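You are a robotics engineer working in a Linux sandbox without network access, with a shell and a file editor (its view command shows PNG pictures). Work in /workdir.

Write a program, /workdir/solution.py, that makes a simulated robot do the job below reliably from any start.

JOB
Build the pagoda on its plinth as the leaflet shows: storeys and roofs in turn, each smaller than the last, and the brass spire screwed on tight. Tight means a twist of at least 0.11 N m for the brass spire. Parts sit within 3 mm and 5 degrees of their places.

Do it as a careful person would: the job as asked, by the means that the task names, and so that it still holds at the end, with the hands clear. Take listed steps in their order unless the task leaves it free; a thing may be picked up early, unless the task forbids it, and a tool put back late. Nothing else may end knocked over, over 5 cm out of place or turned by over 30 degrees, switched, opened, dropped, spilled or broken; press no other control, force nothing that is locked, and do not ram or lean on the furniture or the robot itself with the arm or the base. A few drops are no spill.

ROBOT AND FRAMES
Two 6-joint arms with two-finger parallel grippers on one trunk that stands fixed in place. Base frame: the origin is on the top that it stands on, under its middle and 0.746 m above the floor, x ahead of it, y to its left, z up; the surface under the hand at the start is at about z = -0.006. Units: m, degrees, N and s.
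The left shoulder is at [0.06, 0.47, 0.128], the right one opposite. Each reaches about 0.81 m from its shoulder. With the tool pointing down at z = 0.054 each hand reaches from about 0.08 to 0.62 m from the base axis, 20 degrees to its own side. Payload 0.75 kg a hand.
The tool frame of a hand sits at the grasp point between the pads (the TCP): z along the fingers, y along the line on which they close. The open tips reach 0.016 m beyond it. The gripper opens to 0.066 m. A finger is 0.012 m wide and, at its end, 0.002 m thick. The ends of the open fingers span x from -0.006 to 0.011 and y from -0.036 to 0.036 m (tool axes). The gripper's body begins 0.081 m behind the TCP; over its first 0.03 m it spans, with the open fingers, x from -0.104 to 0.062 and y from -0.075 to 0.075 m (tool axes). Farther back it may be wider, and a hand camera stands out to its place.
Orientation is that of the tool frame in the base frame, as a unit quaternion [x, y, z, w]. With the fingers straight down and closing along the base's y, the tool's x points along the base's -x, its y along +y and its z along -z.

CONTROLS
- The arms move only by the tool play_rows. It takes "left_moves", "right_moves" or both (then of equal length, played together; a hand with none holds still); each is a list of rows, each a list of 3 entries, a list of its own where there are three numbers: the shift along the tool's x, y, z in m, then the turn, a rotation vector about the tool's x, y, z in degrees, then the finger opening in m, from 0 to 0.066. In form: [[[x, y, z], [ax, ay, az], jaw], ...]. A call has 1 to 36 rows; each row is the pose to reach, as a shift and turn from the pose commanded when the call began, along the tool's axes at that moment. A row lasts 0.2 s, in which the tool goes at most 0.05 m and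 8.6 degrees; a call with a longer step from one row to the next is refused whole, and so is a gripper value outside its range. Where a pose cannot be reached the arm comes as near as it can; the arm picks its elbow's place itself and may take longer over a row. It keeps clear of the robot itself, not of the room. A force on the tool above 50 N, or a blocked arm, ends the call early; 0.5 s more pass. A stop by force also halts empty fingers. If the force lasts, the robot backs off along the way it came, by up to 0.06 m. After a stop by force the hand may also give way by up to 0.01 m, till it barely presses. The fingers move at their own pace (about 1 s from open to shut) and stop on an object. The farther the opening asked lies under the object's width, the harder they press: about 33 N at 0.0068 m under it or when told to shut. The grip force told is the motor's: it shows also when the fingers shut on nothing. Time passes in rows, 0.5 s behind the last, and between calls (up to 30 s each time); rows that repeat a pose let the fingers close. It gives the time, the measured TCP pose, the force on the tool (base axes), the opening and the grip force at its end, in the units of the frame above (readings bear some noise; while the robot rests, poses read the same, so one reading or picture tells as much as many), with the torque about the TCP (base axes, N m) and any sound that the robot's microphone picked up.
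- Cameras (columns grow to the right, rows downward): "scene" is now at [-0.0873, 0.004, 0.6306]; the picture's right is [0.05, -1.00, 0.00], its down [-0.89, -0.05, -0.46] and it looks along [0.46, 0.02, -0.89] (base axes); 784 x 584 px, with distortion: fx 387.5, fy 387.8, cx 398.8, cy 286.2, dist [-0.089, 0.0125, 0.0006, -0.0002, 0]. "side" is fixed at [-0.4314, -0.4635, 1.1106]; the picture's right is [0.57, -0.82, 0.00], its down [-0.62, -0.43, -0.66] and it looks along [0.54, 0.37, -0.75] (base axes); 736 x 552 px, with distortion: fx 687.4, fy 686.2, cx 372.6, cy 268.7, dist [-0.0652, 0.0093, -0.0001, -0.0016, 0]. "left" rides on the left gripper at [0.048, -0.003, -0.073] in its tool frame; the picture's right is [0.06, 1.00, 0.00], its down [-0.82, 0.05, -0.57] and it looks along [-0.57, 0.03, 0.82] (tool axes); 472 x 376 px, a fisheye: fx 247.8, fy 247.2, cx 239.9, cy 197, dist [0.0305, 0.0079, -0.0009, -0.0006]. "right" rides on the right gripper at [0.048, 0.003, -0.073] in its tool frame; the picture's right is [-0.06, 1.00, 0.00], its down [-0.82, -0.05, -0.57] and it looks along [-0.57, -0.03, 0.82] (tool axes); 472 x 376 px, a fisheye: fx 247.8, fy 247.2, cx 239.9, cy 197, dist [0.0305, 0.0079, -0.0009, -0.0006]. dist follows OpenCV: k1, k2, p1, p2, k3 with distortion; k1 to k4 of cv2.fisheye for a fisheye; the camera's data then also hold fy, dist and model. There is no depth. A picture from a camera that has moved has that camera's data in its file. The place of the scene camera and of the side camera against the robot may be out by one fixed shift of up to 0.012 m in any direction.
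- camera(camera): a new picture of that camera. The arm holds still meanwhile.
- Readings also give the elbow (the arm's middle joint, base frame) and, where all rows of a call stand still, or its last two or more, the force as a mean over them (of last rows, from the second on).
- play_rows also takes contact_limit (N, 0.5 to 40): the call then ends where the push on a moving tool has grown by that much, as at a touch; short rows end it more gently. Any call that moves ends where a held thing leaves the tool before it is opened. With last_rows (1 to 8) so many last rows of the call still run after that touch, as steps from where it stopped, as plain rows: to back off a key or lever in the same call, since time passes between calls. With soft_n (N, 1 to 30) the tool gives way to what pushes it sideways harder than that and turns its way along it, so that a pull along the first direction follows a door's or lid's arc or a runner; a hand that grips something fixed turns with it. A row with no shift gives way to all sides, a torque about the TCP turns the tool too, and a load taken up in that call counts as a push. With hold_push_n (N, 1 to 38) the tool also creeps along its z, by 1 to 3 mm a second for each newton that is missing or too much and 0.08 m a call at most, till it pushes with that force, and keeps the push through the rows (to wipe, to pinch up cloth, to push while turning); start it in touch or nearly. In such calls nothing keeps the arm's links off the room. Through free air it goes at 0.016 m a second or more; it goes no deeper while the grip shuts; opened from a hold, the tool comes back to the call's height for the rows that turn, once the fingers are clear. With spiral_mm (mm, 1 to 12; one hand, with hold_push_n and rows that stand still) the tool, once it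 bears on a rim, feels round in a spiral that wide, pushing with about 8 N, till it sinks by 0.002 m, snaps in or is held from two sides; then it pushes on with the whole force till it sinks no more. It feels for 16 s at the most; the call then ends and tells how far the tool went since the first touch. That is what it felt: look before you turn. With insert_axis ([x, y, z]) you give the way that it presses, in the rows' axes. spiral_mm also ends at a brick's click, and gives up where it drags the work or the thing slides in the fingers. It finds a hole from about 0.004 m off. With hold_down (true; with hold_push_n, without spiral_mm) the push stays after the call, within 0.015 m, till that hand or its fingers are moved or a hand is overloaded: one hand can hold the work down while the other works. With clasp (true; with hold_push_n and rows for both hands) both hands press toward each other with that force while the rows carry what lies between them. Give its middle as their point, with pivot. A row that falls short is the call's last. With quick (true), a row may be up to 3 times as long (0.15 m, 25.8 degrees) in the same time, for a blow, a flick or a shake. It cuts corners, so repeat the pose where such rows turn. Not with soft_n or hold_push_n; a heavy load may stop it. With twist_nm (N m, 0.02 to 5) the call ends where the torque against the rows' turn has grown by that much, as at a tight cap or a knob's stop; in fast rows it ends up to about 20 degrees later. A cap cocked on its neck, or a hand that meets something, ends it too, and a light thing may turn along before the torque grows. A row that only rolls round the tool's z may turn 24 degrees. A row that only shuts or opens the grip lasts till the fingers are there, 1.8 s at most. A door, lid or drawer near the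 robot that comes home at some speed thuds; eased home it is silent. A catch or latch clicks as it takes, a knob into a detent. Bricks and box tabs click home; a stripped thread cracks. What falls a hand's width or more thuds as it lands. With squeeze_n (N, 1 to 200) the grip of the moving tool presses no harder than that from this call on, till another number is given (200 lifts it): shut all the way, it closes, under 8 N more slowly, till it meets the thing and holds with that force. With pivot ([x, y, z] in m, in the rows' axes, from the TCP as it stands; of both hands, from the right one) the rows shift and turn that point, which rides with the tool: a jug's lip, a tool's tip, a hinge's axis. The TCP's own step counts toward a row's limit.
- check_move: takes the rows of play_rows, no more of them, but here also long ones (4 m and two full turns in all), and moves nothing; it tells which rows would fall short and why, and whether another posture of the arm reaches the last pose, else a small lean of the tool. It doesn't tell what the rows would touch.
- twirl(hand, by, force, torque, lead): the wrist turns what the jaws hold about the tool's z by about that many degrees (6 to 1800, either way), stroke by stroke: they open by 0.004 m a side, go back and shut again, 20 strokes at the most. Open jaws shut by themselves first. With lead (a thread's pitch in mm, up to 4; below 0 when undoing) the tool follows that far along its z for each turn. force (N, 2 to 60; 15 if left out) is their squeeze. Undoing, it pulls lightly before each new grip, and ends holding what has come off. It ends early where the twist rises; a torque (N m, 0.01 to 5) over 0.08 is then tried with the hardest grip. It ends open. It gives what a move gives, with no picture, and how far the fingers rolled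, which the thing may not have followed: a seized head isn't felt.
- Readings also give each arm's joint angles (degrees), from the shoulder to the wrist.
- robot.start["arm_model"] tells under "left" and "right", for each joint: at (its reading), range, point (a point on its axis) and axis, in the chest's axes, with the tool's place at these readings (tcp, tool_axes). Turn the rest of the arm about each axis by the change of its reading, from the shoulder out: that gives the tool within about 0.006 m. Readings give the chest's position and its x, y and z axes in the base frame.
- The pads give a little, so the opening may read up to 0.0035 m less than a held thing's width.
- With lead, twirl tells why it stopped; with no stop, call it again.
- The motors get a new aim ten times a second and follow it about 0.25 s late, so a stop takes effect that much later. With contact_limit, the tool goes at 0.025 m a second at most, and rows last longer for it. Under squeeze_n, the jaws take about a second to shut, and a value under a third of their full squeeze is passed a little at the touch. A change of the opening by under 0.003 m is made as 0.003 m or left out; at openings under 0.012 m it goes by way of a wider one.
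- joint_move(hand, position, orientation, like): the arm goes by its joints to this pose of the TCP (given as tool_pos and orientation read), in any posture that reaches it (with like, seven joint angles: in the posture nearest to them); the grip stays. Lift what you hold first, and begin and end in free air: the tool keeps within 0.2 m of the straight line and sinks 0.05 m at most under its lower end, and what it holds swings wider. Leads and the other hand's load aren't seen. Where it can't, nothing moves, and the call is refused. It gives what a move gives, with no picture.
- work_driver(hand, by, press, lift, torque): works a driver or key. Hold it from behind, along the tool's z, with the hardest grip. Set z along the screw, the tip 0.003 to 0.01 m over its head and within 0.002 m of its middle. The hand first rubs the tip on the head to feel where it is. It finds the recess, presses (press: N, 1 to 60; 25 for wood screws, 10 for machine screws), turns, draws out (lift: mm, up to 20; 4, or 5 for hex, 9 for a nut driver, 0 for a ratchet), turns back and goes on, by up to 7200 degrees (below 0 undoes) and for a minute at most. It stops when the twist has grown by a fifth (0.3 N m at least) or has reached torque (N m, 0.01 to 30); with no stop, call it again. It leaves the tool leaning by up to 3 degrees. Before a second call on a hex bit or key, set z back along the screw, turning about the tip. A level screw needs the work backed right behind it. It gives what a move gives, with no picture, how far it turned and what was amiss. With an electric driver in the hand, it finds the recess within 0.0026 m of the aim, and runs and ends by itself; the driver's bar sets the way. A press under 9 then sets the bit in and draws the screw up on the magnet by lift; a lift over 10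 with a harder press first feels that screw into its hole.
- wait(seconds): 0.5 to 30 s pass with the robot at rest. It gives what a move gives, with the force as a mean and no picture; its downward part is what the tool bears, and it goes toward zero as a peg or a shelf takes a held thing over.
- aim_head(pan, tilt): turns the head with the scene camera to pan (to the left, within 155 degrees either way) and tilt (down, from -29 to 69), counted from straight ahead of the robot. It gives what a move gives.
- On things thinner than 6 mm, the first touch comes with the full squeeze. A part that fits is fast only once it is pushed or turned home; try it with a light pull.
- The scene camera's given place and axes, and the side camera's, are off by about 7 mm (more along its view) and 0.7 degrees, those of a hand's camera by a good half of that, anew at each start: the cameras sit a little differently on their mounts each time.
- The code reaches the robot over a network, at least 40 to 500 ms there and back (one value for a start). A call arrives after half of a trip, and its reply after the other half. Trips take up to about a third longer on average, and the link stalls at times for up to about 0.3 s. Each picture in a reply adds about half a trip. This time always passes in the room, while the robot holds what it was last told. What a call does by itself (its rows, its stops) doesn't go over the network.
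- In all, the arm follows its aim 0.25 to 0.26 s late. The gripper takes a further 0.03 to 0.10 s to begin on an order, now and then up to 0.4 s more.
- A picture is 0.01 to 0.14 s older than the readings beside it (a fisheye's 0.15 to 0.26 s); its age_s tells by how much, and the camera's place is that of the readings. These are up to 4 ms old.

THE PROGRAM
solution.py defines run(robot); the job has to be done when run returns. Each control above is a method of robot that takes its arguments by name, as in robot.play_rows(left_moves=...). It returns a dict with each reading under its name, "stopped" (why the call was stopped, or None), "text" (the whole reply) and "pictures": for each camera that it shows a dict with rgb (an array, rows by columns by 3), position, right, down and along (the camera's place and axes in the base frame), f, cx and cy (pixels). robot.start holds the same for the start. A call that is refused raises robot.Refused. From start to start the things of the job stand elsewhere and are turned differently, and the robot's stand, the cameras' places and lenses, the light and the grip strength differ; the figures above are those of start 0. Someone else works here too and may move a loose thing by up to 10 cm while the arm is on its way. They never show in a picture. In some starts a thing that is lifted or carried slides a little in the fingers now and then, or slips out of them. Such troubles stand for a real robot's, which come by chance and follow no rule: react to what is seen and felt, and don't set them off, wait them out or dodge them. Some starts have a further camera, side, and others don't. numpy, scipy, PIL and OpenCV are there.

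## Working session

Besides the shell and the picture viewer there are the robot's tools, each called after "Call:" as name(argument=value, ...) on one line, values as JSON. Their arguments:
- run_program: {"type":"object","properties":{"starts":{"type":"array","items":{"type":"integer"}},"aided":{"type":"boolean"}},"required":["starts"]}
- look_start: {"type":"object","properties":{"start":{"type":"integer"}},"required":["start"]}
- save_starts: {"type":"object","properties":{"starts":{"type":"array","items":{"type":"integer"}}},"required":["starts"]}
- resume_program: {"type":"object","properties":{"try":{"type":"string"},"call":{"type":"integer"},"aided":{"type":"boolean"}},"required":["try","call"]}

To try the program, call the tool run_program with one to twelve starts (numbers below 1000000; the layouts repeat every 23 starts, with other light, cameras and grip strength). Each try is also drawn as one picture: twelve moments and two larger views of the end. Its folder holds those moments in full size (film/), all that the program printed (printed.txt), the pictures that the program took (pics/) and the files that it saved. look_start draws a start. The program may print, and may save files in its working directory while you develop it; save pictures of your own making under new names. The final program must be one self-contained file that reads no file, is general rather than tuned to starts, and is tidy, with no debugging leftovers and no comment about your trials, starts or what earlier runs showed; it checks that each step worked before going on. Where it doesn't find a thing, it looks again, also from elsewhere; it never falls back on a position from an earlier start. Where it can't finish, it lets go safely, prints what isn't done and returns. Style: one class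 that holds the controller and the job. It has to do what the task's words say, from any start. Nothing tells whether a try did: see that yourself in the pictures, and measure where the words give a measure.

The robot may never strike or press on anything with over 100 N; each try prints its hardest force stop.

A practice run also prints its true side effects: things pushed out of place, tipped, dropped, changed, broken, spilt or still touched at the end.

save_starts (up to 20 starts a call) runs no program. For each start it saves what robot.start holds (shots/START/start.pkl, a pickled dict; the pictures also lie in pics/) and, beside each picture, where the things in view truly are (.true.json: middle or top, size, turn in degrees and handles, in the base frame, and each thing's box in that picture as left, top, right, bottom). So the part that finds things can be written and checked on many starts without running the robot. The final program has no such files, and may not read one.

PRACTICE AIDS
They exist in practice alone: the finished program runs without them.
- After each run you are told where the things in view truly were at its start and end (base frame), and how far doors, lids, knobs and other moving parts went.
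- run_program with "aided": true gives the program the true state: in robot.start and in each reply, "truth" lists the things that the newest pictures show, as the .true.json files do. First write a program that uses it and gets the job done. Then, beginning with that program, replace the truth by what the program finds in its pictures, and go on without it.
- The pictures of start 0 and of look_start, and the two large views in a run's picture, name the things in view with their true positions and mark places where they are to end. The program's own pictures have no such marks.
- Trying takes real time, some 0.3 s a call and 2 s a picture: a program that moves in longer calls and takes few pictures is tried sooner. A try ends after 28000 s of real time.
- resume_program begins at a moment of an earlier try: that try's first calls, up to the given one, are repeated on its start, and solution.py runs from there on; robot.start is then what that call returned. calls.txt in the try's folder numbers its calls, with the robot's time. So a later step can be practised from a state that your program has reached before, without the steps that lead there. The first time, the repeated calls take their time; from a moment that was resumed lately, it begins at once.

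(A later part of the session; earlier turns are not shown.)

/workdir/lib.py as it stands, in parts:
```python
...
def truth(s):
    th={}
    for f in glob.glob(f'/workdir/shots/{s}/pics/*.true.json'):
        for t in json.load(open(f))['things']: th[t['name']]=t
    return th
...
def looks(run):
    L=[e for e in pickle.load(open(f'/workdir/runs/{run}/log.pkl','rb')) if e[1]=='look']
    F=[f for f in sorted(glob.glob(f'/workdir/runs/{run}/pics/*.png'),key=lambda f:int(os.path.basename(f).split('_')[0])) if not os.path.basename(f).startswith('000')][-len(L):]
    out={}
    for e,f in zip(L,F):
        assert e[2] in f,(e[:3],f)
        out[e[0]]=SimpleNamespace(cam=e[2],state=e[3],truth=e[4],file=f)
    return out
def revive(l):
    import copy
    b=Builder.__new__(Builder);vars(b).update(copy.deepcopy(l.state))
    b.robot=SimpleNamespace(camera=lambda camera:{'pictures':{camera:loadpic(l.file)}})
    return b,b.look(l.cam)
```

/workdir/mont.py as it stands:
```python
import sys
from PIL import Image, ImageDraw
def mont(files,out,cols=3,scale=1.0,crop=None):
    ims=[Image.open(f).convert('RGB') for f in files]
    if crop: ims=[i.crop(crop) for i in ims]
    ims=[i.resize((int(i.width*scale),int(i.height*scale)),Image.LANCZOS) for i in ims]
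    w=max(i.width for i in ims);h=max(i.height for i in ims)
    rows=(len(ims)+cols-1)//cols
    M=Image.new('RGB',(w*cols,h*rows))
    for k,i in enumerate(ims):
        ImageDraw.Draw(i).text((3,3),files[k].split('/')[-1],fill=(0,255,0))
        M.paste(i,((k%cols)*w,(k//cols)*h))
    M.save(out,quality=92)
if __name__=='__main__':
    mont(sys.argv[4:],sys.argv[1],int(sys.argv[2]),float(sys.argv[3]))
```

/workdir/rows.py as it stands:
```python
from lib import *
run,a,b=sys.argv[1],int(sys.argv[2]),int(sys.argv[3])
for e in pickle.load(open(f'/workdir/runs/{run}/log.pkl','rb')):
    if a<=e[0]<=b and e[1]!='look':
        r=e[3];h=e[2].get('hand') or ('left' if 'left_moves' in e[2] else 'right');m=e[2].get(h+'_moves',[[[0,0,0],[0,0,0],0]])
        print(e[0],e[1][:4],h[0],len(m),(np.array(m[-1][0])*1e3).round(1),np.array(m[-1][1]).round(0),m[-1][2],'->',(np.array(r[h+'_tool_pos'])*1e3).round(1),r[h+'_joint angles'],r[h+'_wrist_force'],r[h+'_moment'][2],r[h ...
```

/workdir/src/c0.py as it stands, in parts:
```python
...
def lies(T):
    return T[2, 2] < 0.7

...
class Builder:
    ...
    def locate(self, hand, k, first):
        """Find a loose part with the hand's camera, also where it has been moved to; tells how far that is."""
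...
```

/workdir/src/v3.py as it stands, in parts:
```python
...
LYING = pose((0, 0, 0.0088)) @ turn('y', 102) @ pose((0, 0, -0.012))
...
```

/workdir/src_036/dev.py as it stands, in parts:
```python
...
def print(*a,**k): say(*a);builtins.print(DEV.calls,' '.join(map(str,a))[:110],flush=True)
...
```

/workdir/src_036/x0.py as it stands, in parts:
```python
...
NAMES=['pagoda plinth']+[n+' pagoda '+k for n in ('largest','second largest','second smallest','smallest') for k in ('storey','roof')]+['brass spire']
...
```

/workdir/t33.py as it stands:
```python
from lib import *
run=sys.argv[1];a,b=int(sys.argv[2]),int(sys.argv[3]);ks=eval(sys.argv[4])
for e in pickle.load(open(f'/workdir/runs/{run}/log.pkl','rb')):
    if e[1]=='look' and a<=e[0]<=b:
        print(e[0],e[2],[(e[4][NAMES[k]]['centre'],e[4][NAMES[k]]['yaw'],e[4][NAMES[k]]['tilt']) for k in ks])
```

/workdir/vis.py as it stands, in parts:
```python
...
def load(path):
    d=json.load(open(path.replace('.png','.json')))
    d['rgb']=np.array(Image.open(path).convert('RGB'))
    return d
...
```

Call:
run_program(starts=[173,207,208,209,210,211,212,213,214,215,216,217], aided=true)

```text
start 173: the program ran to its end; ended at 1450 s after 752 calls; force stops 1, the hardest at 57 N; side effects: none; picture: runs/041_start173/film.png
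truly, at the start (base frame, m): pagoda plinth middle [0.205, -0.015, 0.014], turned -65.0 degrees; largest pagoda storey middle [0.066, -0.284, 0.013], turned -125.0 degrees; largest pagoda roof middle [0.432, 0.299, 0.012], turned -70.0 degrees; second largest pagoda storey middle [0.231, 0.195, 0.013], turned 64.0 degrees; second largest pagoda roof middle [0.246, -0.484, 0.012], turned -77.0 degrees; second smallest pagoda storey middle [0.37, -0.278, 0.013], turned 164.0 degrees; second smallest pagoda roof middle [0.35, 0.131, 0.012], turned 154.0 degrees; smallest pagoda storey middle [0.177, 0.276, 0.013], turned 164.0 degrees; smallest pagoda roof middle [0.118, -0.161, 0.012], turned -25.0 degrees; brass spire middle [0.34, -0.188, 0.001], turned 125.0 degrees; pagoda leaflet middle [0.665, -0.01, 0.126], turned -99.0 degrees
truly, at the end (base frame, m): pagoda plinth middle [0.201, -0.012, 0.014], turned -68.0 degrees; largest pagoda storey middle [0.202, -0.013, 0.044], turned -68.0 degrees; largest pagoda roof middle [0.202, -0.013, 0.073], turned -67.0 degrees; second largest pagoda storey middle [0.203, -0.013, 0.102], turned 23.0 degrees; second largest pagoda roof middle [0.203, -0.012, 0.131], turned 23.0 degrees; second smallest pagoda storey middle [0.203, -0.013, 0.16], turned -157.0 degrees; second smallest pagoda roof middle [0.204, -0.013, 0.189], turned 114.0 degrees; smallest pagoda storey middle [0.204, -0.013, 0.218], turned 114.0 degrees; smallest pagoda roof middle [0.204, -0.013, 0.246], turned 113.0 degrees; brass spire middle [0.204, -0.013, 0.284], turned 93.0 degrees; notebook middle [0.529, -0.689, 0.0], turned -107.0 degrees
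353 Trouble: the fingers met the spire
368 Trouble: the fingers met the spire
379 Trouble: the fingers met the spire
395 Trouble: the right arm stopped short: stopped in row 4 (right hand): the force on the tool passed its limit at
407 Trouble: the fingers met the spire
412 Trouble: the spire is not where it was
420 Trouble: the spire is not where it was
429 Trouble: the spire is not where it was
484 Trouble: the right arm cannot reach its goal
752 The pagoda is built.

start 207: the program ran to its end; ended at 1535 s after 807 calls; force stops 0; side effects: none; picture: runs/041_start207/film.png
truly, at the start (base frame, m): pagoda plinth middle [0.163, -0.02, 0.014], turned 166.0 degrees; largest pagoda storey middle [0.059, -0.274, 0.014], turned 168.0 degrees; largest pagoda roof middle [0.477, 0.429, 0.013], turned 164.0 degrees; second largest pagoda storey middle [0.312, 0.31, 0.014], turned 17.0 degrees; second largest pagoda roof middle [0.349, -0.035, 0.013], turned 53.0 degrees; second smallest pagoda storey middle [0.214, -0.262, 0.014], turned 155.0 degrees; second smallest pagoda roof middle [0.227, 0.208, 0.013], turned 72.0 degrees; smallest pagoda storey middle [0.543, 0.29, 0.014], turned 79.0 degrees; smallest pagoda roof middle [0.371, -0.3, 0.012], turned 157.0 degrees; brass spire middle [0.446, -0.126, 0.002], turned -88.0 degrees; pagoda leaflet middle [0.631, -0.016, 0.126], turned -106.0 degrees
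truly, at the end (base frame, m): pagoda plinth middle [0.161, -0.032, 0.014], turned 162.0 degrees; largest pagoda storey middle [0.161, -0.033, 0.045], turned 161.0 degrees; largest pagoda roof middle [0.161, -0.033, 0.074], turned 71.0 degrees; second largest pagoda storey middle [0.161, -0.033, 0.103], turned -18.0 degrees; second largest pagoda roof middle [0.161, -0.033, 0.132], turned -19.0 degrees; second smallest pagoda storey middle [0.161, -0.032, 0.161], turned 161.0 degrees; second smallest pagoda roof middle [0.161, -0.032, 0.19], turned -18.0 degrees; smallest pagoda storey middle [0.161, -0.032, 0.219], turned 162.0 degrees; smallest pagoda roof middle [0.161, -0.031, 0.247], turned 161.0 degrees; brass spire middle [0.161, -0.031, 0.284], turned -131.0 degrees; notebook middle [0.521, -0.6, 0.0], turned -107.0 degrees
43 Trouble: cannot see the part over the tower
61 Trouble: the storey 1 needs another grip
302 Trouble: the left arm stopped short: stopped in row 6 (left hand): the held thing left the tool; the commanded
389 Trouble: the fingers met the spire
807 The pagoda is built.

start 208: the program ran to its end; ended at 1199 s after 626 calls; force stops 0; side effects: none; picture: runs/041_start208/film.png
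truly, at the start (base frame, m): pagoda plinth middle [0.228, -0.285, 0.02], turned -70.0 degrees; largest pagoda storey middle [0.445, -0.05, 0.02], turned -166.0 degrees; largest pagoda roof middle [0.207, 0.282, 0.019], turned 10.0 degrees; second largest pagoda storey middle [0.243, 0.123, 0.02], turned -128.0 degrees; second largest pagoda roof middle [0.37, -0.253, 0.019], turned -72.0 degrees; second smallest pagoda storey middle [0.426, -0.355, 0.02], turned -97.0 degrees; second smallest pagoda roof middle [0.293, -0.011, 0.019], turned -155.0 degrees; smallest pagoda storey middle [0.252, -0.164, 0.02], turned 149.0 degrees; smallest pagoda roof middle [0.628, -0.427, 0.018], turned 7.0 degrees; brass spire middle [0.191, -0.067, 0.008], turned -89.0 degrees; pagoda leaflet middle [0.679, -0.056, 0.132], turned -82.0 degrees
truly, at the end (base frame, m): pagoda plinth middle [0.233, -0.279, 0.02], turned -70.0 degrees; largest pagoda storey middle [0.233, -0.279, 0.051], turned -159.0 degrees; largest pagoda roof middle [0.233, -0.278, 0.08], turned 21.0 degrees; second largest pagoda storey middle [0.233, -0.278, 0.109], turned -159.0 degrees; second largest pagoda roof middle [0.233, -0.278, 0.138], turned -68.0 degrees; second smallest pagoda storey middle [0.233, -0.278, 0.167], turned -159.0 degrees; second smallest pagoda roof middle [0.234, -0.278, 0.196], turned -161.0 degrees; smallest pagoda storey middle [0.234, -0.278, 0.225], turned -160.0 degrees; smallest pagoda roof middle [0.234, -0.278, 0.253], turned 22.0 degrees; brass spire middle [0.234, -0.278, 0.29], turned -135.0 degrees; pen pot middle [0.546, 0.598, 0.049], turned -75.0 degrees
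62 Trouble: the left arm stopped short: stopped in row 12 (left hand): the held thing left the tool; the commande
626 The pagoda is built.

start 209: the program ran to its end; ended at 1118 s after 625 calls; force stops 0; side effects: none; picture: runs/041_start209/film.png
truly, at the start (base frame, m): pagoda plinth middle [0.208, -0.058, 0.017], turned -93.0 degrees; largest pagoda storey middle [0.427, -0.508, 0.017], turned -175.0 degrees; largest pagoda roof middle [0.441, 0.303, 0.016], turned 61.0 degrees; second largest pagoda storey middle [0.192, 0.35, 0.017], turned -17.0 degrees; second largest pagoda roof middle [0.423, -0.011, 0.016], turned 31.0 degrees; second smallest pagoda storey middle [0.254, -0.272, 0.017], turned 16.0 degrees; second smallest pagoda roof middle [0.133, 0.087, 0.016], turned 179.0 degrees; smallest pagoda storey middle [0.337, 0.122, 0.017], turned -149.0 degrees; smallest pagoda roof middle [0.136, -0.332, 0.015], turned 166.0 degrees; brass spire middle [0.408, -0.181, 0.005], turned -31.0 degrees; pagoda leaflet middle [0.629, -0.132, 0.13], turned -90.0 degrees
truly, at the end (base frame, m): pagoda plinth middle [0.208, -0.055, 0.017], turned -94.0 degrees; largest pagoda storey middle [0.208, -0.055, 0.048], turned -93.0 degrees; largest pagoda roof middle [0.207, -0.056, 0.077], turned -3.0 degrees; second largest pagoda storey middle [0.207, -0.056, 0.106], turned 177.0 degrees; second largest pagoda roof middle [0.207, -0.056, 0.135], turned -4.0 degrees; second smallest pagoda storey middle [0.207, -0.056, 0.164], turned 87.0 degrees; second smallest pagoda roof middle [0.207, -0.055, 0.193], turned -93.0 degrees; smallest pagoda storey middle [0.208, -0.055, 0.222], turned 177.0 degrees; smallest pagoda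 roof middle [0.208, -0.055, 0.25], turned -93.0 degrees; brass spire middle [0.208, -0.055, 0.288], turned -89.0 degrees; notebook middle [0.57, -0.69, 0.003], turned -101.0 degrees
102 Trouble: the left arm stopped short: stopped in row 11 (left hand): the held thing left the tool; the commande
625 The pagoda is built.

start 210: the program ran to its end; ended at 954 s after 519 calls; force stops 1, the hardest at 58 N; side effects: none; picture: runs/041_start210/film.png
truly, at the start (base frame, m): pagoda plinth middle [0.149, -0.11, 0.013], turned -4.0 degrees; largest pagoda storey middle [0.311, -0.081, 0.012], turned -53.0 degrees; largest pagoda roof middle [0.398, 0.306, 0.011], turned 49.0 degrees; second largest pagoda storey middle [-0.029, 0.12, 0.012], turned -178.0 degrees; second largest pagoda roof middle [0.329, -0.222, 0.011], turned 64.0 degrees; second smallest pagoda storey middle [0.013, -0.282, 0.012], turned -2.0 degrees; second smallest pagoda roof middle [0.302, 0.073, 0.011], turned -108.0 degrees; smallest pagoda storey middle [0.082, 0.111, 0.012], turned -119.0 degrees; smallest pagoda roof middle [0.329, -0.369, 0.011], turned -6.0 degrees; brass spire middle [0.093, -0.252, 0.0], turned 162.0 degrees; pagoda leaflet middle [0.531, -0.072, 0.125], turned -87.0 degrees
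truly, at the end (base frame, m): pagoda plinth middle [0.148, -0.11, 0.013], turned -10.0 degrees; largest pagoda storey middle [0.148, -0.11, 0.043], turned -103.0 degrees; largest pagoda roof middle [0.148, -0.11, 0.072], turned -101.0 degrees; second largest pagoda storey middle [0.148, -0.11, 0.101], turned 78.0 degrees; second largest pagoda roof middle [0.148, -0.111, 0.13], turned 79.0 degrees; second smallest pagoda storey middle [0.148, -0.111, 0.159], turned -10.0 degrees; second smallest pagoda roof middle [0.148, -0.111, 0.188], turned -100.0 degrees; smallest pagoda storey middle [0.148, -0.111, 0.217], turned -11.0 degrees; smallest pagoda roof middle [0.148, -0.11, 0.246], turned 80.0 degrees; brass spire middle [0.148, -0.11, 0.283], turned 151.0 degrees; pen pot middle [0.536, 0.626, 0.041], turned -86.0 degrees; notebook middle [0.553, -0.606, -0.001], turned -94.0 degrees
317 Trouble: the right arm stopped short: stopped in row 5 (right hand): the force on the tool passed its limit at
519 The pagoda is built.

start 211: the program ran to its end; ended at 1204 s after 645 calls; force stops 0; side effects: none; picture: runs/041_start211/film.png
truly, at the start (base frame, m): pagoda plinth middle [0.116, 0.177, 0.011], turned 134.0 degrees; largest pagoda storey middle [0.454, -0.169, 0.011], turned 13.0 degrees; largest pagoda roof middle [0.458, 0.548, 0.01], turned 94.0 degrees; second largest pagoda storey middle [0.248, 0.489, 0.011], turned 74.0 degrees; second largest pagoda roof middle [0.378, 0.065, 0.01], turned -98.0 degrees; second smallest pagoda storey middle [0.329, -0.243, 0.011], turned 0.0 degrees; second smallest pagoda roof middle [0.347, 0.312, 0.01], turned -42.0 degrees; smallest pagoda storey middle [0.498, 0.215, 0.011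], turned 154.0 degrees; smallest pagoda roof middle [0.333, -0.113, 0.009], turned 8.0 degrees; brass spire middle [0.295, 0.175, -0.001], turned -130.0 degrees; notebook middle [0.701, -0.413, -0.003], turned -93.0 degrees; pagoda leaflet middle [0.66, 0.201, 0.123], turned -84.0 degrees
truly, at the end (base frame, m): pagoda plinth middle [0.112, 0.168, 0.011], turned 129.0 degrees; largest pagoda storey middle [0.112, 0.168, 0.042], turned 40.0 degrees; largest pagoda roof middle [0.112, 0.169, 0.071], turned 40.0 degrees; second largest pagoda storey middle [0.112, 0.169, 0.1], turned -50.0 degrees; second largest pagoda roof middle [0.112, 0.17, 0.129], turned -140.0 degrees; second smallest pagoda storey middle [0.112, 0.17, 0.158], turned 38.0 degrees; second smallest pagoda roof middle [0.113, 0.17, 0.187], turned -52.0 degrees; smallest pagoda storey middle [0.113, 0.17, 0.216], turned 128.0 degrees; smallest pagoda roof middle [0.113, 0.17, 0.244], turned 39.0 degrees; brass spire middle [0.113, 0.17, 0.281], turned 9.0 degrees
119 Trouble: the left arm stopped short: stopped in row 5 (left hand): the held thing left the tool; the commanded
645 The pagoda is built.

start 212: the program ran to its end; ended at 1002 s after 576 calls; force stops 0; side effects: none; picture: runs/041_start212/film.png
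truly, at the start (base frame, m): pagoda plinth middle [0.247, 0.043, 0.02], turned 56.0 degrees; largest pagoda storey middle [0.161, -0.183, 0.02], turned 101.0 degrees; largest pagoda roof middle [0.326, 0.318, 0.019], turned -71.0 degrees; second largest pagoda storey middle [0.363, 0.191, 0.02], turned 31.0 degrees; second largest pagoda roof middle [0.402, -0.173, 0.019], turned 42.0 degrees; second smallest pagoda storey middle [0.092, -0.256, 0.02], turned 144.0 degrees; second smallest pagoda roof middle [0.196, 0.208, 0.019], turned 161.0 degrees; smallest pagoda storey middle [0.11, 0.341, 0.02], turned -77.0 degrees; smallest pagoda roof middle [0.434, -0.332, 0.018], turned -144.0 degrees; brass spire middle [0.168, -0.352, 0.008], turned -74.0 degrees; pagoda leaflet middle [0.625, 0.024, 0.132], turned -80.0 degrees
truly, at the end (base frame, m): pagoda plinth middle [0.245, 0.035, 0.02], turned 53.0 degrees; largest pagoda storey middle [0.245, 0.035, 0.051], turned 53.0 degrees; largest pagoda roof middle [0.245, 0.035, 0.08], turned -35.0 degrees; second largest pagoda storey middle [0.245, 0.036, 0.109], turned 53.0 degrees; second largest pagoda roof middle [0.245, 0.035, 0.138], turned 52.0 degrees; second smallest pagoda storey middle [0.246, 0.035, 0.167], turned 143.0 degrees; second smallest pagoda roof middle [0.246, 0.035, 0.196], turned 142.0 degrees; smallest pagoda storey middle [0.246, 0.035, 0.225], turned 53.0 degrees; smallest pagoda roof middle [0.246, 0.034, 0.253], turned -37.0 degrees; brass spire middle [0.246, 0.034, 0.29], turned -143.0 degrees; pen pot middle [0.503, 0.709, 0.049], turned -78.0 degrees
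576 The pagoda is built.

start 213: the program ran to its end; ended at 1191 s after 638 calls; force stops 0; side effects: none; picture: runs/041_start213/film.png
truly, at the start (base frame, m): pagoda plinth middle [0.337, 0.159, 0.014], turned -169.0 degrees; largest pagoda storey middle [0.272, -0.194, 0.014], turned -86.0 degrees; largest pagoda roof middle [0.308, 0.488, 0.013], turned -11.0 degrees; second largest pagoda storey middle [0.379, 0.317, 0.014], turned -159.0 degrees; second largest pagoda roof middle [0.341, -0.026, 0.013], turned 149.0 degrees; second smallest pagoda storey middle [0.434, -0.145, 0.014], turned -150.0 degrees; second smallest pagoda roof middle [0.137, 0.205, 0.013], turned 160.0 degrees; smallest pagoda storey middle [0.465, 0.406, 0.014], turned -164.0 degrees; smallest pagoda roof middle [0.169, -0.296, 0.012], turned 3.0 degrees; brass spire middle [0.379, -0.291, 0.002], turned -139.0 degrees; notebook middle [0.665, -0.439, 0.0], turned -96.0 degrees; pagoda leaflet middle [0.623, 0.076, 0.126], turned -82.0 degrees
truly, at the end (base frame, m): pagoda plinth middle [0.339, 0.158, 0.014], turned -174.0 degrees; largest pagoda storey middle [0.339, 0.158, 0.045], turned 6.0 degrees; largest pagoda roof middle [0.339, 0.159, 0.074], turned -84.0 degrees; second largest pagoda storey middle [0.339, 0.159, 0.103], turned -174.0 degrees; second largest pagoda roof middle [0.339, 0.159, 0.132], turned -173.0 degrees; second smallest pagoda storey middle [0.339, 0.159, 0.161], turned -175.0 degrees; second smallest pagoda roof middle [0.34, 0.159, 0.19], turned -174.0 degrees; smallest pagoda storey middle [0.339, 0.158, 0.219], turned 97.0 degrees; smallest pagoda roof middle [0.339, 0.158, 0.247], turned -83.0 degrees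; brass spire middle [0.339, 0.158, 0.284], turned -166.0 degrees
409 Trouble: the spire slipped out
415 Trouble: the spire rests another way
638 The pagoda is built.

start 214: the program ran to its end; ended at 1173 s after 660 calls; force stops 0; side effects: none; picture: runs/041_start214/film.png
truly, at the start (base frame, m): pagoda plinth middle [0.336, 0.148, 0.02], turned -84.0 degrees; largest pagoda storey middle [0.289, -0.345, 0.02], turned -174.0 degrees; largest pagoda roof middle [0.293, 0.457, 0.019], turned -164.0 degrees; second largest pagoda storey middle [0.183, 0.288, 0.02], turned -118.0 degrees; second largest pagoda roof middle [0.279, -0.04, 0.019], turned 73.0 degrees; second smallest pagoda storey middle [0.132, -0.2, 0.02], turned -168.0 degrees; second smallest pagoda roof middle [0.123, -0.046, 0.019], turned -66.0 degrees; smallest pagoda storey middle [0.125, 0.055, 0.02], turned -20.0 degrees; smallest pagoda roof middle [0.424, -0.24, 0.018], turned -131.0 degrees; brass spire middle [0.038, -0.331, 0.008], turned -54.0 degrees; pagoda leaflet middle [0.552, 0.097, 0.132], turned -81.0 degrees; pen pot middle [0.623, 0.659, 0.049], turned -89.0 degrees
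truly, at the end (base frame, m): pagoda plinth middle [0.338, 0.143, 0.02], turned -87.0 degrees; largest pagoda storey middle [0.339, 0.143, 0.051], turned -177.0 degrees; largest pagoda roof middle [0.339, 0.144, 0.08], turned 93.0 degrees; second largest pagoda storey middle [0.339, 0.143, 0.109], turned -177.0 degrees; second largest pagoda roof middle [0.339, 0.143, 0.138], turned 92.0 degrees; second smallest pagoda storey middle [0.339, 0.143, 0.167], turned -177.0 degrees; second smallest pagoda roof middle [0.339, 0.143, 0.196], turned 4.0 degrees; smallest pagoda storey middle [0.34, 0.143, 0.225], turned 4.0 degrees; smallest pagoda roof middle [0.34, 0.143, 0.253], turned -176.0 degrees; brass spire middle [0.34, 0.143, 0.29], turned -107.0 degrees; notebook middle [0.594, -0.572, 0.006], turned -97.0 degrees
368 Trouble: the spire rests another way
372 Trouble: the spire rests another way
382 Trouble: the right arm stopped short: out of reach
660 The pagoda is built.

start 215: the program ran to its end; ended at 1146 s after 681 calls; force stops 0; side effects: none; picture: runs/041_start215/film.png
truly, at the start (base frame, m): pagoda plinth middle [0.215, 0.187, 0.011], turned -8.0 degrees; largest pagoda storey middle [0.138, -0.053, 0.01], turned 61.0 degrees; largest pagoda roof middle [0.502, 0.507, 0.009], turned -78.0 degrees; second largest pagoda storey middle [0.348, 0.403, 0.01], turned -134.0 degrees; second largest pagoda roof middle [0.425, -0.041, 0.009], turned -48.0 degrees; second smallest pagoda storey middle [0.197, -0.289, 0.01], turned 167.0 degrees; second smallest pagoda roof middle [0.455, 0.103, 0.009], turned -82.0 degrees; smallest pagoda storey middle [0.411, 0.296, 0.01], turned 156.0 degrees; smallest pagoda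 roof middle [0.028, -0.276, 0.009], turned -4.0 degrees; brass spire middle [0.254, -0.122, -0.002], turned -163.0 degrees; pagoda leaflet middle [0.682, 0.021, 0.123], turned -105.0 degrees
truly, at the end (base frame, m): pagoda plinth middle [0.215, 0.187, 0.011], turned -8.0 degrees; largest pagoda storey middle [0.215, 0.187, 0.041], turned 172.0 degrees; largest pagoda roof middle [0.215, 0.188, 0.07], turned 171.0 degrees; second largest pagoda storey middle [0.215, 0.188, 0.099], turned 171.0 degrees; second largest pagoda roof middle [0.215, 0.188, 0.128], turned -99.0 degrees; second smallest pagoda storey middle [0.215, 0.189, 0.157], turned 171.0 degrees; second smallest pagoda roof middle [0.215, 0.189, 0.186], turned -8.0 degrees; smallest pagoda storey middle [0.215, 0.189, 0.215], turned -98.0 degrees; smallest pagoda roof middle [0.215, 0.189, 0.244], turned -98.0 degrees; brass spire middle [0.215, 0.189, 0.281], turned -48.0 degrees; notebook middle [0.555, -0.578, -0.003], turned 71.0 degrees
31 Trouble: the left arm stopped short: stopped in row 5 (left hand): the held thing left the tool; the commanded
278 Trouble: the left arm stopped short: stopped in row 5 (left hand): the held thing left the tool; the commanded
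327 Trouble: the left arm stopped short: stopped in row 6 (left hand): the held thing left the tool; the commanded
342 Trouble: the storey 4 rests another way
681 The pagoda is built.

start 216: the program ran to its end; ended at 1036 s after 581 calls; force stops 0; side effects: none; picture: runs/041_start216/film.png
truly, at the start (base frame, m): pagoda plinth middle [0.133, 0.107, 0.015], turned -169.0 degrees; largest pagoda storey middle [0.262, -0.026, 0.015], turned 12.0 degrees; largest pagoda roof middle [0.44, 0.434, 0.014], turned -63.0 degrees; second largest pagoda storey middle [0.147, 0.315, 0.015], turned 32.0 degrees; second largest pagoda roof middle [0.36, -0.226, 0.014], turned 2.0 degrees; second smallest pagoda storey middle [0.182, -0.269, 0.015], turned 107.0 degrees; second smallest pagoda roof middle [0.354, 0.212, 0.014], turned 163.0 degrees; smallest pagoda storey middle [0.416, -0.104, 0.015], turned -88.0 degrees; smallest pagoda roof middle [0.201, -0.366, 0.013], turned 56.0 degrees; brass spire middle [0.486, -0.335, 0.003], turned -31.0 degrees; pagoda leaflet middle [0.644, 0.047, 0.127], turned -87.0 degrees
truly, at the end (base frame, m): pagoda plinth middle [0.172, 0.07, 0.015], turned -176.0 degrees; largest pagoda storey middle [0.171, 0.07, 0.046], turned 3.0 degrees; largest pagoda roof middle [0.171, 0.071, 0.075], turned -174.0 degrees; second largest pagoda storey middle [0.171, 0.071, 0.104], turned 6.0 degrees; second largest pagoda roof middle [0.171, 0.071, 0.133], turned 94.0 degrees; second smallest pagoda storey middle [0.171, 0.071, 0.162], turned 95.0 degrees; second smallest pagoda roof middle [0.172, 0.071, 0.191], turned 95.0 degrees; smallest pagoda storey middle [0.172, 0.071, 0.22], turned -85.0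 degrees; smallest pagoda roof middle [0.172, 0.071, 0.248], turned 5.0 degrees; brass spire middle [0.172, 0.071, 0.285], turned -171.0 degrees; pen pot middle [0.635, 0.647, 0.044], turned -87.0 degrees
29 Trouble: the tower is not as expected
42 Trouble: the left arm stopped short: out of reach
47 Trouble: the storey 1 rests another way
581 The pagoda is built.

start 217: the program ran to its end; ended at 1343 s after 686 calls; force stops 0; side effects: none; picture: runs/041_start217/film.png
truly, at the start (base frame, m): pagoda plinth middle [0.22, -0.012, 0.014], turned 2.0 degrees; largest pagoda storey middle [0.32, -0.474, 0.014], turned -112.0 degrees; largest pagoda roof middle [0.455, 0.303, 0.013], turned 121.0 degrees; second largest pagoda storey middle [0.427, 0.05, 0.014], turned -28.0 degrees; second largest pagoda roof middle [0.493, -0.114, 0.013], turned 119.0 degrees; second smallest pagoda storey middle [0.497, -0.402, 0.014], turned -90.0 degrees; second smallest pagoda roof middle [0.138, 0.266, 0.013], turned -120.0 degrees; smallest pagoda storey middle [0.247, -0.188, 0.014], turned 103.0 degrees; smallest pagoda roof middle [0.341, -0.309, 0.012], turned 4.0 degrees; brass spire middle [0.192, -0.288, 0.002], turned 162.0 degrees; pagoda leaflet middle [0.692, 0.037, 0.126], turned -81.0 degrees
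truly, at the end (base frame, m): pagoda plinth middle [0.22, -0.012, 0.014], turned 2.0 degrees; largest pagoda storey middle [0.22, -0.012, 0.045], turned 1.0 degrees; largest pagoda roof middle [0.219, -0.013, 0.074], turned 90.0 degrees; second largest pagoda storey middle [0.219, -0.012, 0.103], turned 91.0 degrees; second largest pagoda roof middle [0.219, -0.012, 0.132], turned -178.0 degrees; second smallest pagoda storey middle [0.219, -0.012, 0.16], turned 1.0 degrees; second smallest pagoda roof middle [0.219, -0.012, 0.189], turned -178.0 degrees; smallest pagoda storey middle [0.22, -0.012, 0.218], turned 92.0 degrees; smallest pagoda roof middle [0.22, -0.013, 0.247], turned 2.0 degrees; brass spire middle [0.22, -0.013, 0.284], turned -145.0 degrees
105 Trouble: the left arm stopped short: stopped in row 9 (left hand): the held thing left the tool; the commanded
686 The pagoda is built.
```

```bash
cd /workdir; echo 216; sed -n 1,16p runs/041_start216/log.txt | cut -c1-140; python3 t33.py 041_start216 10 47 '[0,1]' | cut -c1-120; echo 173; grep inspect runs/041_start173/log.txt | cut -c1-50; echo 210; python3 rows.py 041_start210 310 317 | cut -c1-190;  grep -E "^3(0[5-9]|1[0-7]) " runs/041_start210/log.txt | cut -c1-140; echo 173; python3 rows.py 041_start173 390 395 | cut -c1-190; grep -E "^3(4[0-9]|[5-9][0-9]) " runs/041_start173/log.txt | grep -v -E "stance|survey" | cut -c1-120
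```

```text
216
15 survey [0, 1, 2, 3, 4, 5, 6, 7, 8, 9] [132. 107.  -4.] [0.133, 0.107, 0.015] -169.0
15 pick left 1 270 10 1.01 [-67.  36.  75.  -2.  59.  12.] at [ 0.26 -0.03 -0.  ] [0. 0. 1.] t 13.9
17  locate left 1 moved 1.5 0.84 trim [ 0.   0.  -0.1  0.4  0.7  1.5]
20  locate left 1 moved 0.5 0.90 trim 
29  tower right 0.27 [ -1.7  -8.2 -13.2  -0.8   2.7   2.8] [0. 0. 0. 0. 0. 0.]
29 Trouble: the tower is not as expected
32 put left [ 0.15 -0.02 -0.  ]
40  lower None [0.4, -0.8, 17.7]
42 Trouble: the left arm stopped short: out of reach
45 survey [0, 1, 2, 3, 4, 5, 6, 7, 8, 9] [171.  75.  -4.] [0.171, 0.075, 0.015] -169.0
45 pick left 1 270 10 0.81 [-78.  30.  85.  -2.  55.  13.] at [ 0.16 -0.02  0.  ] [ 0. -0.  1.] t 69.7
47 Trouble: the storey 1 rests another way
49 survey [0, 1, 2, 3, 4, 5, 6, 7, 8, 9] [171.  75.  -4.] [0.171, 0.075, 0.015] -169.0
49 pick left 1 270 10 0.87 [-80.  47.  55.   2.  91.   9.] at [ 0.16 -0.02  0.01] [0.   0.38 0.93] t 81.8
52  locate left 1 moved 1.4 0.81 0.81 trim [ 0.   0.  -0.1  0.4  0.7  1.5]
56  locate left 1 moved 0.7 0.83 trim 
10 right [([0.133, 0.107, 0.015], -169.0, 0), ([0.262, -0.026, 0.015], 12.0, 0)]
12 right [([0.133, 0.107, 0.015], -169.0, 0), ([0.262, -0.026, 0.015], 12.0, 0)]
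14 scene [([0.133, 0.107, 0.015], -169.0, 0), ([0.262, -0.026, 0.015], 12.0, 0)]
15 scene [([0.133, 0.107, 0.015], -169.0, 0), ([0.262, -0.026, 0.015], 12.0, 0)]
17 left [([0.133, 0.107, 0.015], -169.0, 0), ([0.262, -0.026, 0.015], 12.0, 0)]
20 left [([0.133, 0.107, 0.015], -169.0, 0), ([0.262, -0.026, 0.015], 12.0, 0)]
25 left [([0.133, 0.107, 0.015], -169.0, 0), ([0.26, -0.024, 0.038], 12.0, 1)]
29 right [([0.171, 0.074, 0.015], -168.0, 0), ([0.137, 0.107, 0.091], 11.0, 1)]
34 left [([0.171, 0.074, 0.015], -168.0, 0), ([0.156, -0.016, 0.052], 0.0, 0)]
45 scene [([0.171, 0.075, 0.015], -169.0, 0), ([0.156, -0.026, 0.024], 0.0, 23)]
47 left [([0.171, 0.075, 0.015], -169.0, 0), ([0.156, -0.026, 0.024], 0.0, 23)]
173
693 inspect 4.42 [0. 0.] [0. 0.] 0.63 0.63 0.53 0.
715 inspect 1.13 [-0.51  0.51] [ 1. -1.] 0.66 0.65
733 inspect 1.24 [ 1.37 -2.07] [ 3. -3.] 0.64 0.64
752 inspect 0.80 [ 1.38 -0.8 ] [ 3. -1.] 0.63 0.62
210
311 play r 7 [-21.1  19.5  38.8] [ 2. -1. -3.] 0.066 -> [  97.2 -269.1   23.9] [117.6, -5.0, 0.0, 153.6, -50.5, 54.9, -4.0] [1.0, 0.6, 1.3] -0.03 0.0657 
312 play r 6 [-0.8 -0.2 -0.1] [ 0. -0. -0.] 0.066 -> [  95.9 -268.7   23.2] [117.9, -4.9, 0.0, 153.7, -50.7, 54.6, -3.7] [-0.8, 1.3, 1.7] 0.0 0.0657 
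314 play r 3 [-0.  0.  0.] [ 0. -0.  0.] 0.040999999999999995 -> [  96.1 -269.2   22.2] [117.9, -4.7, 0.0, 153.7, -50.6, 54.6, -3.7] [-0.3, 0.5, 0.3] -0.01 0.0409 
315 play r 5 [-11.3  -5.1  14.6] [ 0. -0.  1.] 0.040999999999999995 -> [  97.3 -265.5   13.5] [117.7, -1.0, 0.0, 153.2, -52.8, 53.6, -0.6] [-2.2, -0.4, 4.2] -0.05 0.0409 stopped in row 5 (ri
316 play r 2 [0. 0. 0.] [0 0 0] 0.066 -> [  97.7 -258.1   18.8] [117.7, -1.3, 0.0, 152.6, -54.5, 54.2, -0.6] [3.6, 9.1, 6.6] 0.06 0.0637 
317 join r 1 [0. 0. 0.] [0 0 0] 0 -> [  99.9 -263.2   34. ] [117.7, -5.6, 0.0, 152.3, -51.1, 57.6, -6.3] [1.1, -1.0, -3.4] 0.01 0.0657 
307 survey [0, 9] [ 149. -112.   -9.] [0.149, -0.11, 0.013] -4.0
307 stance ('right', 0.035) (np.float64(75.98040591789119), 0, 150)
307 pick right 9 336 68 0.42 [116.  -1. 151. -52.  54.   1.] at [ 0.12 -0.26  0.01] [-0.98 -0.   -0.21] t 511.4
310  locate right 9 moved 10.2 0.65 trim [ 0.3 -0.   0.5 -1.8 -0.   2.5]
313  locate right 9 moved 2.0 0.71 trim 
315    ! play_rows stopped in row 5 (right hand): the force on the tool passed its limit  None
317 Trouble: the right arm stopped short: stopped in row 5 (right hand): the force on the tool passed its limit at 58 N (the readings are fr
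173
390 play r 6 [-0.5 -0.5  3.1] [ 0.  0. -0.] 0.066 -> [ 381.5 -227.2   22. ] [27.5, 39.6, 0.0, 78.8, 19.7, 94.8, -10.9] [5.3, -2.8, 48.3] 0.03 0.064 
392 play r 3 [0. 0. 0.] [-0.  0.  0.] 0.040999999999999995 -> [ 386.8 -236.6   16.8] [26.3, 39.7, 0.0, 79.3, 19.0, 93.9, -11.5] [6.0, -7.6, 40.7] 0.07 0.0399 
393 play r 5 [-10.7  -0.1  20.3] [0. 0. 0.] 0.040999999999999995 -> [ 386.8 -236.2   17.2] [26.2, 39.7, 0.0, 79.3, 19.2, 94.0, -11.5] [1.5, 1.4, 4.7] 0.06 0.0406 stopped in row 4 (right hand
394 play r 2 [0. 0. 0.] [0 0 0] 0.066 -> [ 381.6 -226.8   22.8] [27.2, 39.3, 0.0, 79.2, 20.2, 94.5, -11.5] [-2.1, 3.7, 7.7] 0.01 0.0644 
395 join r 1 [0. 0. 0.] [0 0 0] 0 -> [ 376.6 -231.2   26.8] [27.2, 39.3, 0.0, 79.2, 20.0, 96.7, -10.8] [0.7, 0.3, -2.6] -0.03 0.0657 
341  lower None [-2.4, -1.6, 6.8]
345 pick right 9 0 68 0.96 [38. 42. 73.  4. 98.  7.] at [ 0.36 -0.22  0.01] [-0.98  0.   -0.21] t 600.5
347  locate right 9 moved 18.4 0.37 0.40 0.41 trim [ 0.4 -0.5 -0.2 -0.2 -0.2 -1. ]
350  locate right 9 moved 3.0 0.38 trim 
353 Trouble: the fingers met the spire
356 pick right 9 348 68 0.78 [43. 43. 75. -9. 97.  7.] at [ 0.36 -0.23 -0.01] [-0.98  0.   -0.21] t 621.4
358  locate right 9 moved 6.5 0.36 0.47 trim [ 0.4 -0.5 -0.2 -0.2 -0.2 -1. ]
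365  locate right 9 moved 0.9 0.32 0.40 trim 
368 Trouble: the fingers met the spire
371 pick right 9 12 68 0.91 [ 35.  44.  73.   6.  99. -10.] at [ 0.36 -0.23 -0.  ] [-0.98  0.   -0.21] t 649.4
373  locate right 9 moved 6.5 0.42 0.45 trim [ 0.4 -0.5 -0.2 -0.2 -0.2 -1. ]
376  locate right 9 moved 1.4 0.34 0.42 trim 
379 Trouble: the fingers met the spire
382 pick right 9 24 73 0.43 [ 29.  41.  79.  19.  93. -14.] at [ 0.36 -0.23 -0.  ] [-0.98  0.   -0.21] t 669.9
384  locate right 9 moved 9.3 0.31 0.48 trim [ 0.4 -0.5 -0.2 -0.2 -0.2 -1. ]
391  locate right 9 moved 8.0 0.29 0.47 trim 
393    ! play_rows stopped in row 4 (right hand): the force on the tool passed its limit  None
395 Trouble: the right arm stopped short: stopped in row 4 (right hand): the force on the tool passed its limit at 57 N 
397 pick right 9 0 78 0.40 [39. 36. 84.  1. 84.  3.] at [ 0.36 -0.23 -0.  ] [-0.98  0.   -0.21] t 697.7
399  locate right 9 moved 36.0 0.22 0.47 trim [ 0.4 -0.5 -0.2 -0.2 -0.2 -1. ]
```

```bash
cd /workdir && sed -n 2,12p runs/041_start207/log.txt | cut -c1-140; cat > t48.py <<'E'
from lib import *
import re
from multiprocessing import Pool
def job(run):
    log=pickle.load(open(f'runs/{run}/log.pkl','rb'));L=looks(run);txt=open(f'runs/{run}/log.txt').read();out=[]
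    R={e[0]:e for e in log if e[1]!='look'}
    for m in re.finditer(r'^(\d+)  locate (\w+) (\d) .*trim $',txt,re.M):
        c,h,k=int(m.group(1)),m.group(2),int(m.group(3))
        if k not in (1,5,7,9) or c+2 not in R or R[c+1][1]!='play_rows' or len(R[c+1][2][h+'_moves'])!=3: continue
        b,v=revive(L[c])
        try: b.locate(h,k,False)
        except RuntimeError: continue
        T=b.places[k];z=T[2,3]-b.table-(LYING[2,3] if k==9 and lies(T) else 0)
        if k<9 and T[2,2]<.99: continue
        F=R[c+2][3][h+'_wrist_force'][2] if not R[c+2][3]['stopped'] else 55
        out.append((k+(k==9 and not lies(T)),run,c,z*1e3,F,1e3*(b.table-L[c].truth[NAMES[0]]['foot_top_z'][0])))
    return out
runs=[r for r in sorted(os.listdir('runs')) if r[:3] in ('035','036','041') and '150' not in r]
with Pool(2) as P: R=sum(P.map(job,runs,1),[])
for k in (1,5,7,9,10):
    A=np.array([r[3:] for r in R if r[0]==k]);print(k,len(A),'z',np.percentile(A[:,0],[0,10,50,90,100]),'F',np.percentile(A[:,1],[50,75,90,100]),'table',np.percentile(A[:,2],[0,50,100]))
print([(round(r[3]),round(r[4])) for r in sorted(R,key=lambda r:r[3]) if r[0]==9])
E
python3 t48.py
```

```text
15 pick right 1 0 10 1.00 [ 93. -22. 154.  -4.  38.  18.] at [ 0.06 -0.27 -0.  ] [0. 0. 1.] t 16.2
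17  locate right 1 moved 3.2 0.76 trim [ 0.6 -0.2 -0.6  1.9 -1.6  0.6]
21  locate right 1 moved 1.0 0.86 trim 
30  tower left 0.61 [ 0.1 -0.8 -0.5 -0.   0.1  0.7] [-0.7 -0.3 -0.5  2.2  0.3  1.4]
32  offset 0.81 0.61 [-2.3  1.7 52.4 -0.5 -0.1 -0.9] true [ 1.2  3.4 51.  -0. ] tilt 1 [-1.5, -4.2, -2.1]
39  offset 0.80 0.59 [-1.7 -1.2 14.5  0.1 -0.2  0. ] true [-1.7  2.7 13.  -0. ] tilt 0 [1.3, -1.3, 0.5]
43 Trouble: cannot see the part over the tower
46 put right [ 0.13 -0.15 -0.  ]
54  lower None [-0.8, 0.4, 2.5]
58 survey [0, 1, 2, 3, 4, 5, 6, 7, 8, 9] [161. -30.  -3.] [0.161, -0.031, 0.014] 167.0
58 pick left 1 270 20 1.01 [-83.  47.  58.  -3.  56.   8.] at [ 0.13 -0.14 -0.  ] [0. 0. 1.] t 96.5
1 37 z [-2.83 -1.24 -0.14  0.9   5.04] F [1.6 1.8 2.1 2.4] table [-7.12  0.54  7.38]
5 40 z [-3.63 -2.01 -0.44  0.51  1.75] F [1.75 2.12 2.41 2.7 ] table [-7.12  0.57  7.38]
7 39 z [-3.94 -2.82 -0.18  0.65  2.65] F [1.6  1.85 2.   2.1 ] table [-7.12  0.54  7.38]
9 58 z [-11.55  -3.62   0.97   2.67   7.88] F [ 8.5  16.9  20.13 55.  ] table [-7.12  1.45  7.38]
10 39 z [-3.16 -2.65 -1.18  0.89  1.8 ] F [ 4.8   8.25 10.98 19.3 ] table [-7.12  0.14  7.38]
[(-12, 18), (-11, 22), (-10, 17), (-8, 55), (-8, 22), (-7, 21), (-2, 14), (-2, 9), (-1, 10), (-1, 13), (-1, 8), (-1, 8), (-1, 43), (-1, 5), (0, 9), (0, 12), (0, 2), (0, 2), (0, 17), (0, 7), (0, 19), (0, 11), (0, 2), (1, 1), (1, 1), (1, 2), (1, 2), (1, 10), (1, 16), (1, 7), (1, 14), (1, 10), (1, 7), (1, 2), (1, 2), (1, 7), (1, 1), (1, 17), (1, 55), (1, 3), (1, 2), (2, 1), (2, 8), (2, 11), (2, 19), (2, 20), (2, 2), (2, 18), (2, 11), (2, 2), (3, 4), (3, 1), (3, 2), (3, 11), (4, 2), (5, 19), (6, 2), (8, 6)]
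```

```bash
cd /workdir && python3 rows.py 041_start207 33 44 | cut -c1-150; python3 t33.py 041_start207 32 48 '[0,1]' | cut -c1-120; python3 mont.py /tmp/m.jpg 2 0.7 runs/041_start207/v039*.jpg runs/041_start207/v043*.jpg runs/041_start173/v350*.jpg runs/041_start173/v376*.jpg
```

```text
33 play r 6 [10.2  3.1 41.8] [-1.  1. -1.] 0.0 -> [165.9 -30.3  66.1] [77.3, 19.0, 0.0, 96.2, -2.1, 57.0, -0.2] [-0.4, 0.8, 0.5] 0.04 0.0572 
34 play r 7 [-2.7 -2.9 -1.5] [ 0. -0.  0.] 0.0 -> [169.7 -27.5  67.7] [76.9, 19.5, 0.0, 95.2, -2.3, 57.6, -0.1] [0.2, 1.3, 0.9] 0.01 0.0572 
35 play r 7 [ 1.  -0.1 -0.4] [-0.  0. -0.] 0.0 -> [171.  -29.4  67.7] [76.7, 19.3, 0.0, 95.5, -2.1, 57.6, -0.6] [0.4, 0.8, 0.7] 0.02 0.0572 
36 play r 7 [ 0.1  0.8 -0.2] [-0. -0. -0.] 0.0 -> [170.9 -29.   68.5] [76.7, 19.2, 0.0, 95.6, -2.1, 57.3, -0.5] [0.5, 0.1, 1.1] 0.03 0.0572 
37 play r 7 [0.1 0.6 0.1] [-0.  0. -0.] 0.0 -> [171.4 -28.7  68.3] [76.7, 19.4, 0.0, 95.3, -2.2, 57.6, -0.1] [0.6, 0.6, 0.8] -0.01 0.0572 
38 play r 7 [ 0.3  0.5 -0. ] [-0.  0. -0.] 0.0 -> [170.6 -30.   67.6] [76.7, 19.1, 0.0, 95.8, -2.1, 57.3, -0.3] [1.3, -1.3, 0.5] 0.03 0.0572 
40 play r 7 [-2.6  0.  -0.2] [ 0. -0.  0.] 0.0 -> [171.9 -26.5  69.8] [76.7, 19.4, 0.0, 95.0, -2.2, 57.5, -0.2] [0.8, 1.7, 0.7] 0.03 0.0572 
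41 play r 7 [2.2 1.5 1.3] [ 0.  0. -0.] 0.0 -> [170.3 -28.   69.4] [76.9, 19.2, 0.0, 95.4, -2.5, 57.5, 0.3] [0.0, -0.9, 4.5] -0.02 0.057 
42 play r 7 [0.4 0.  0.8] [-0.  0. -0.] 0.0 -> [170.1 -28.1  69.3] [76.9, 19.2, 0.0, 95.4, -2.4, 57.5, -0.2] [-1.0, 0.4, 4.9] -0.03 0.057 
44 join r 1 [0. 0. 0.] [0 0 0] 0 -> [169.1 -34.4  72. ] [76.9, 19.2, 0.0, 94.6, -2.4, 60.6, -0.1] [0.4, 0.2, -1.5] -0.01 0.057 
32 left [([0.163, -0.02, 0.014], 166.0, 0), ([0.161, -0.023, 0.096], 166.0, 1)]
39 left [([0.163, -0.02, 0.014], 166.0, 0), ([0.164, -0.023, 0.058], 166.0, 0)]
43 left [([0.163, -0.021, 0.014], 166.0, 0), ([0.164, -0.02, 0.045], 167.0, 0)]
48 right [([0.161, -0.031, 0.014], 167.0, 0), ([0.129, -0.145, 0.033], 179.0, 2)]
```

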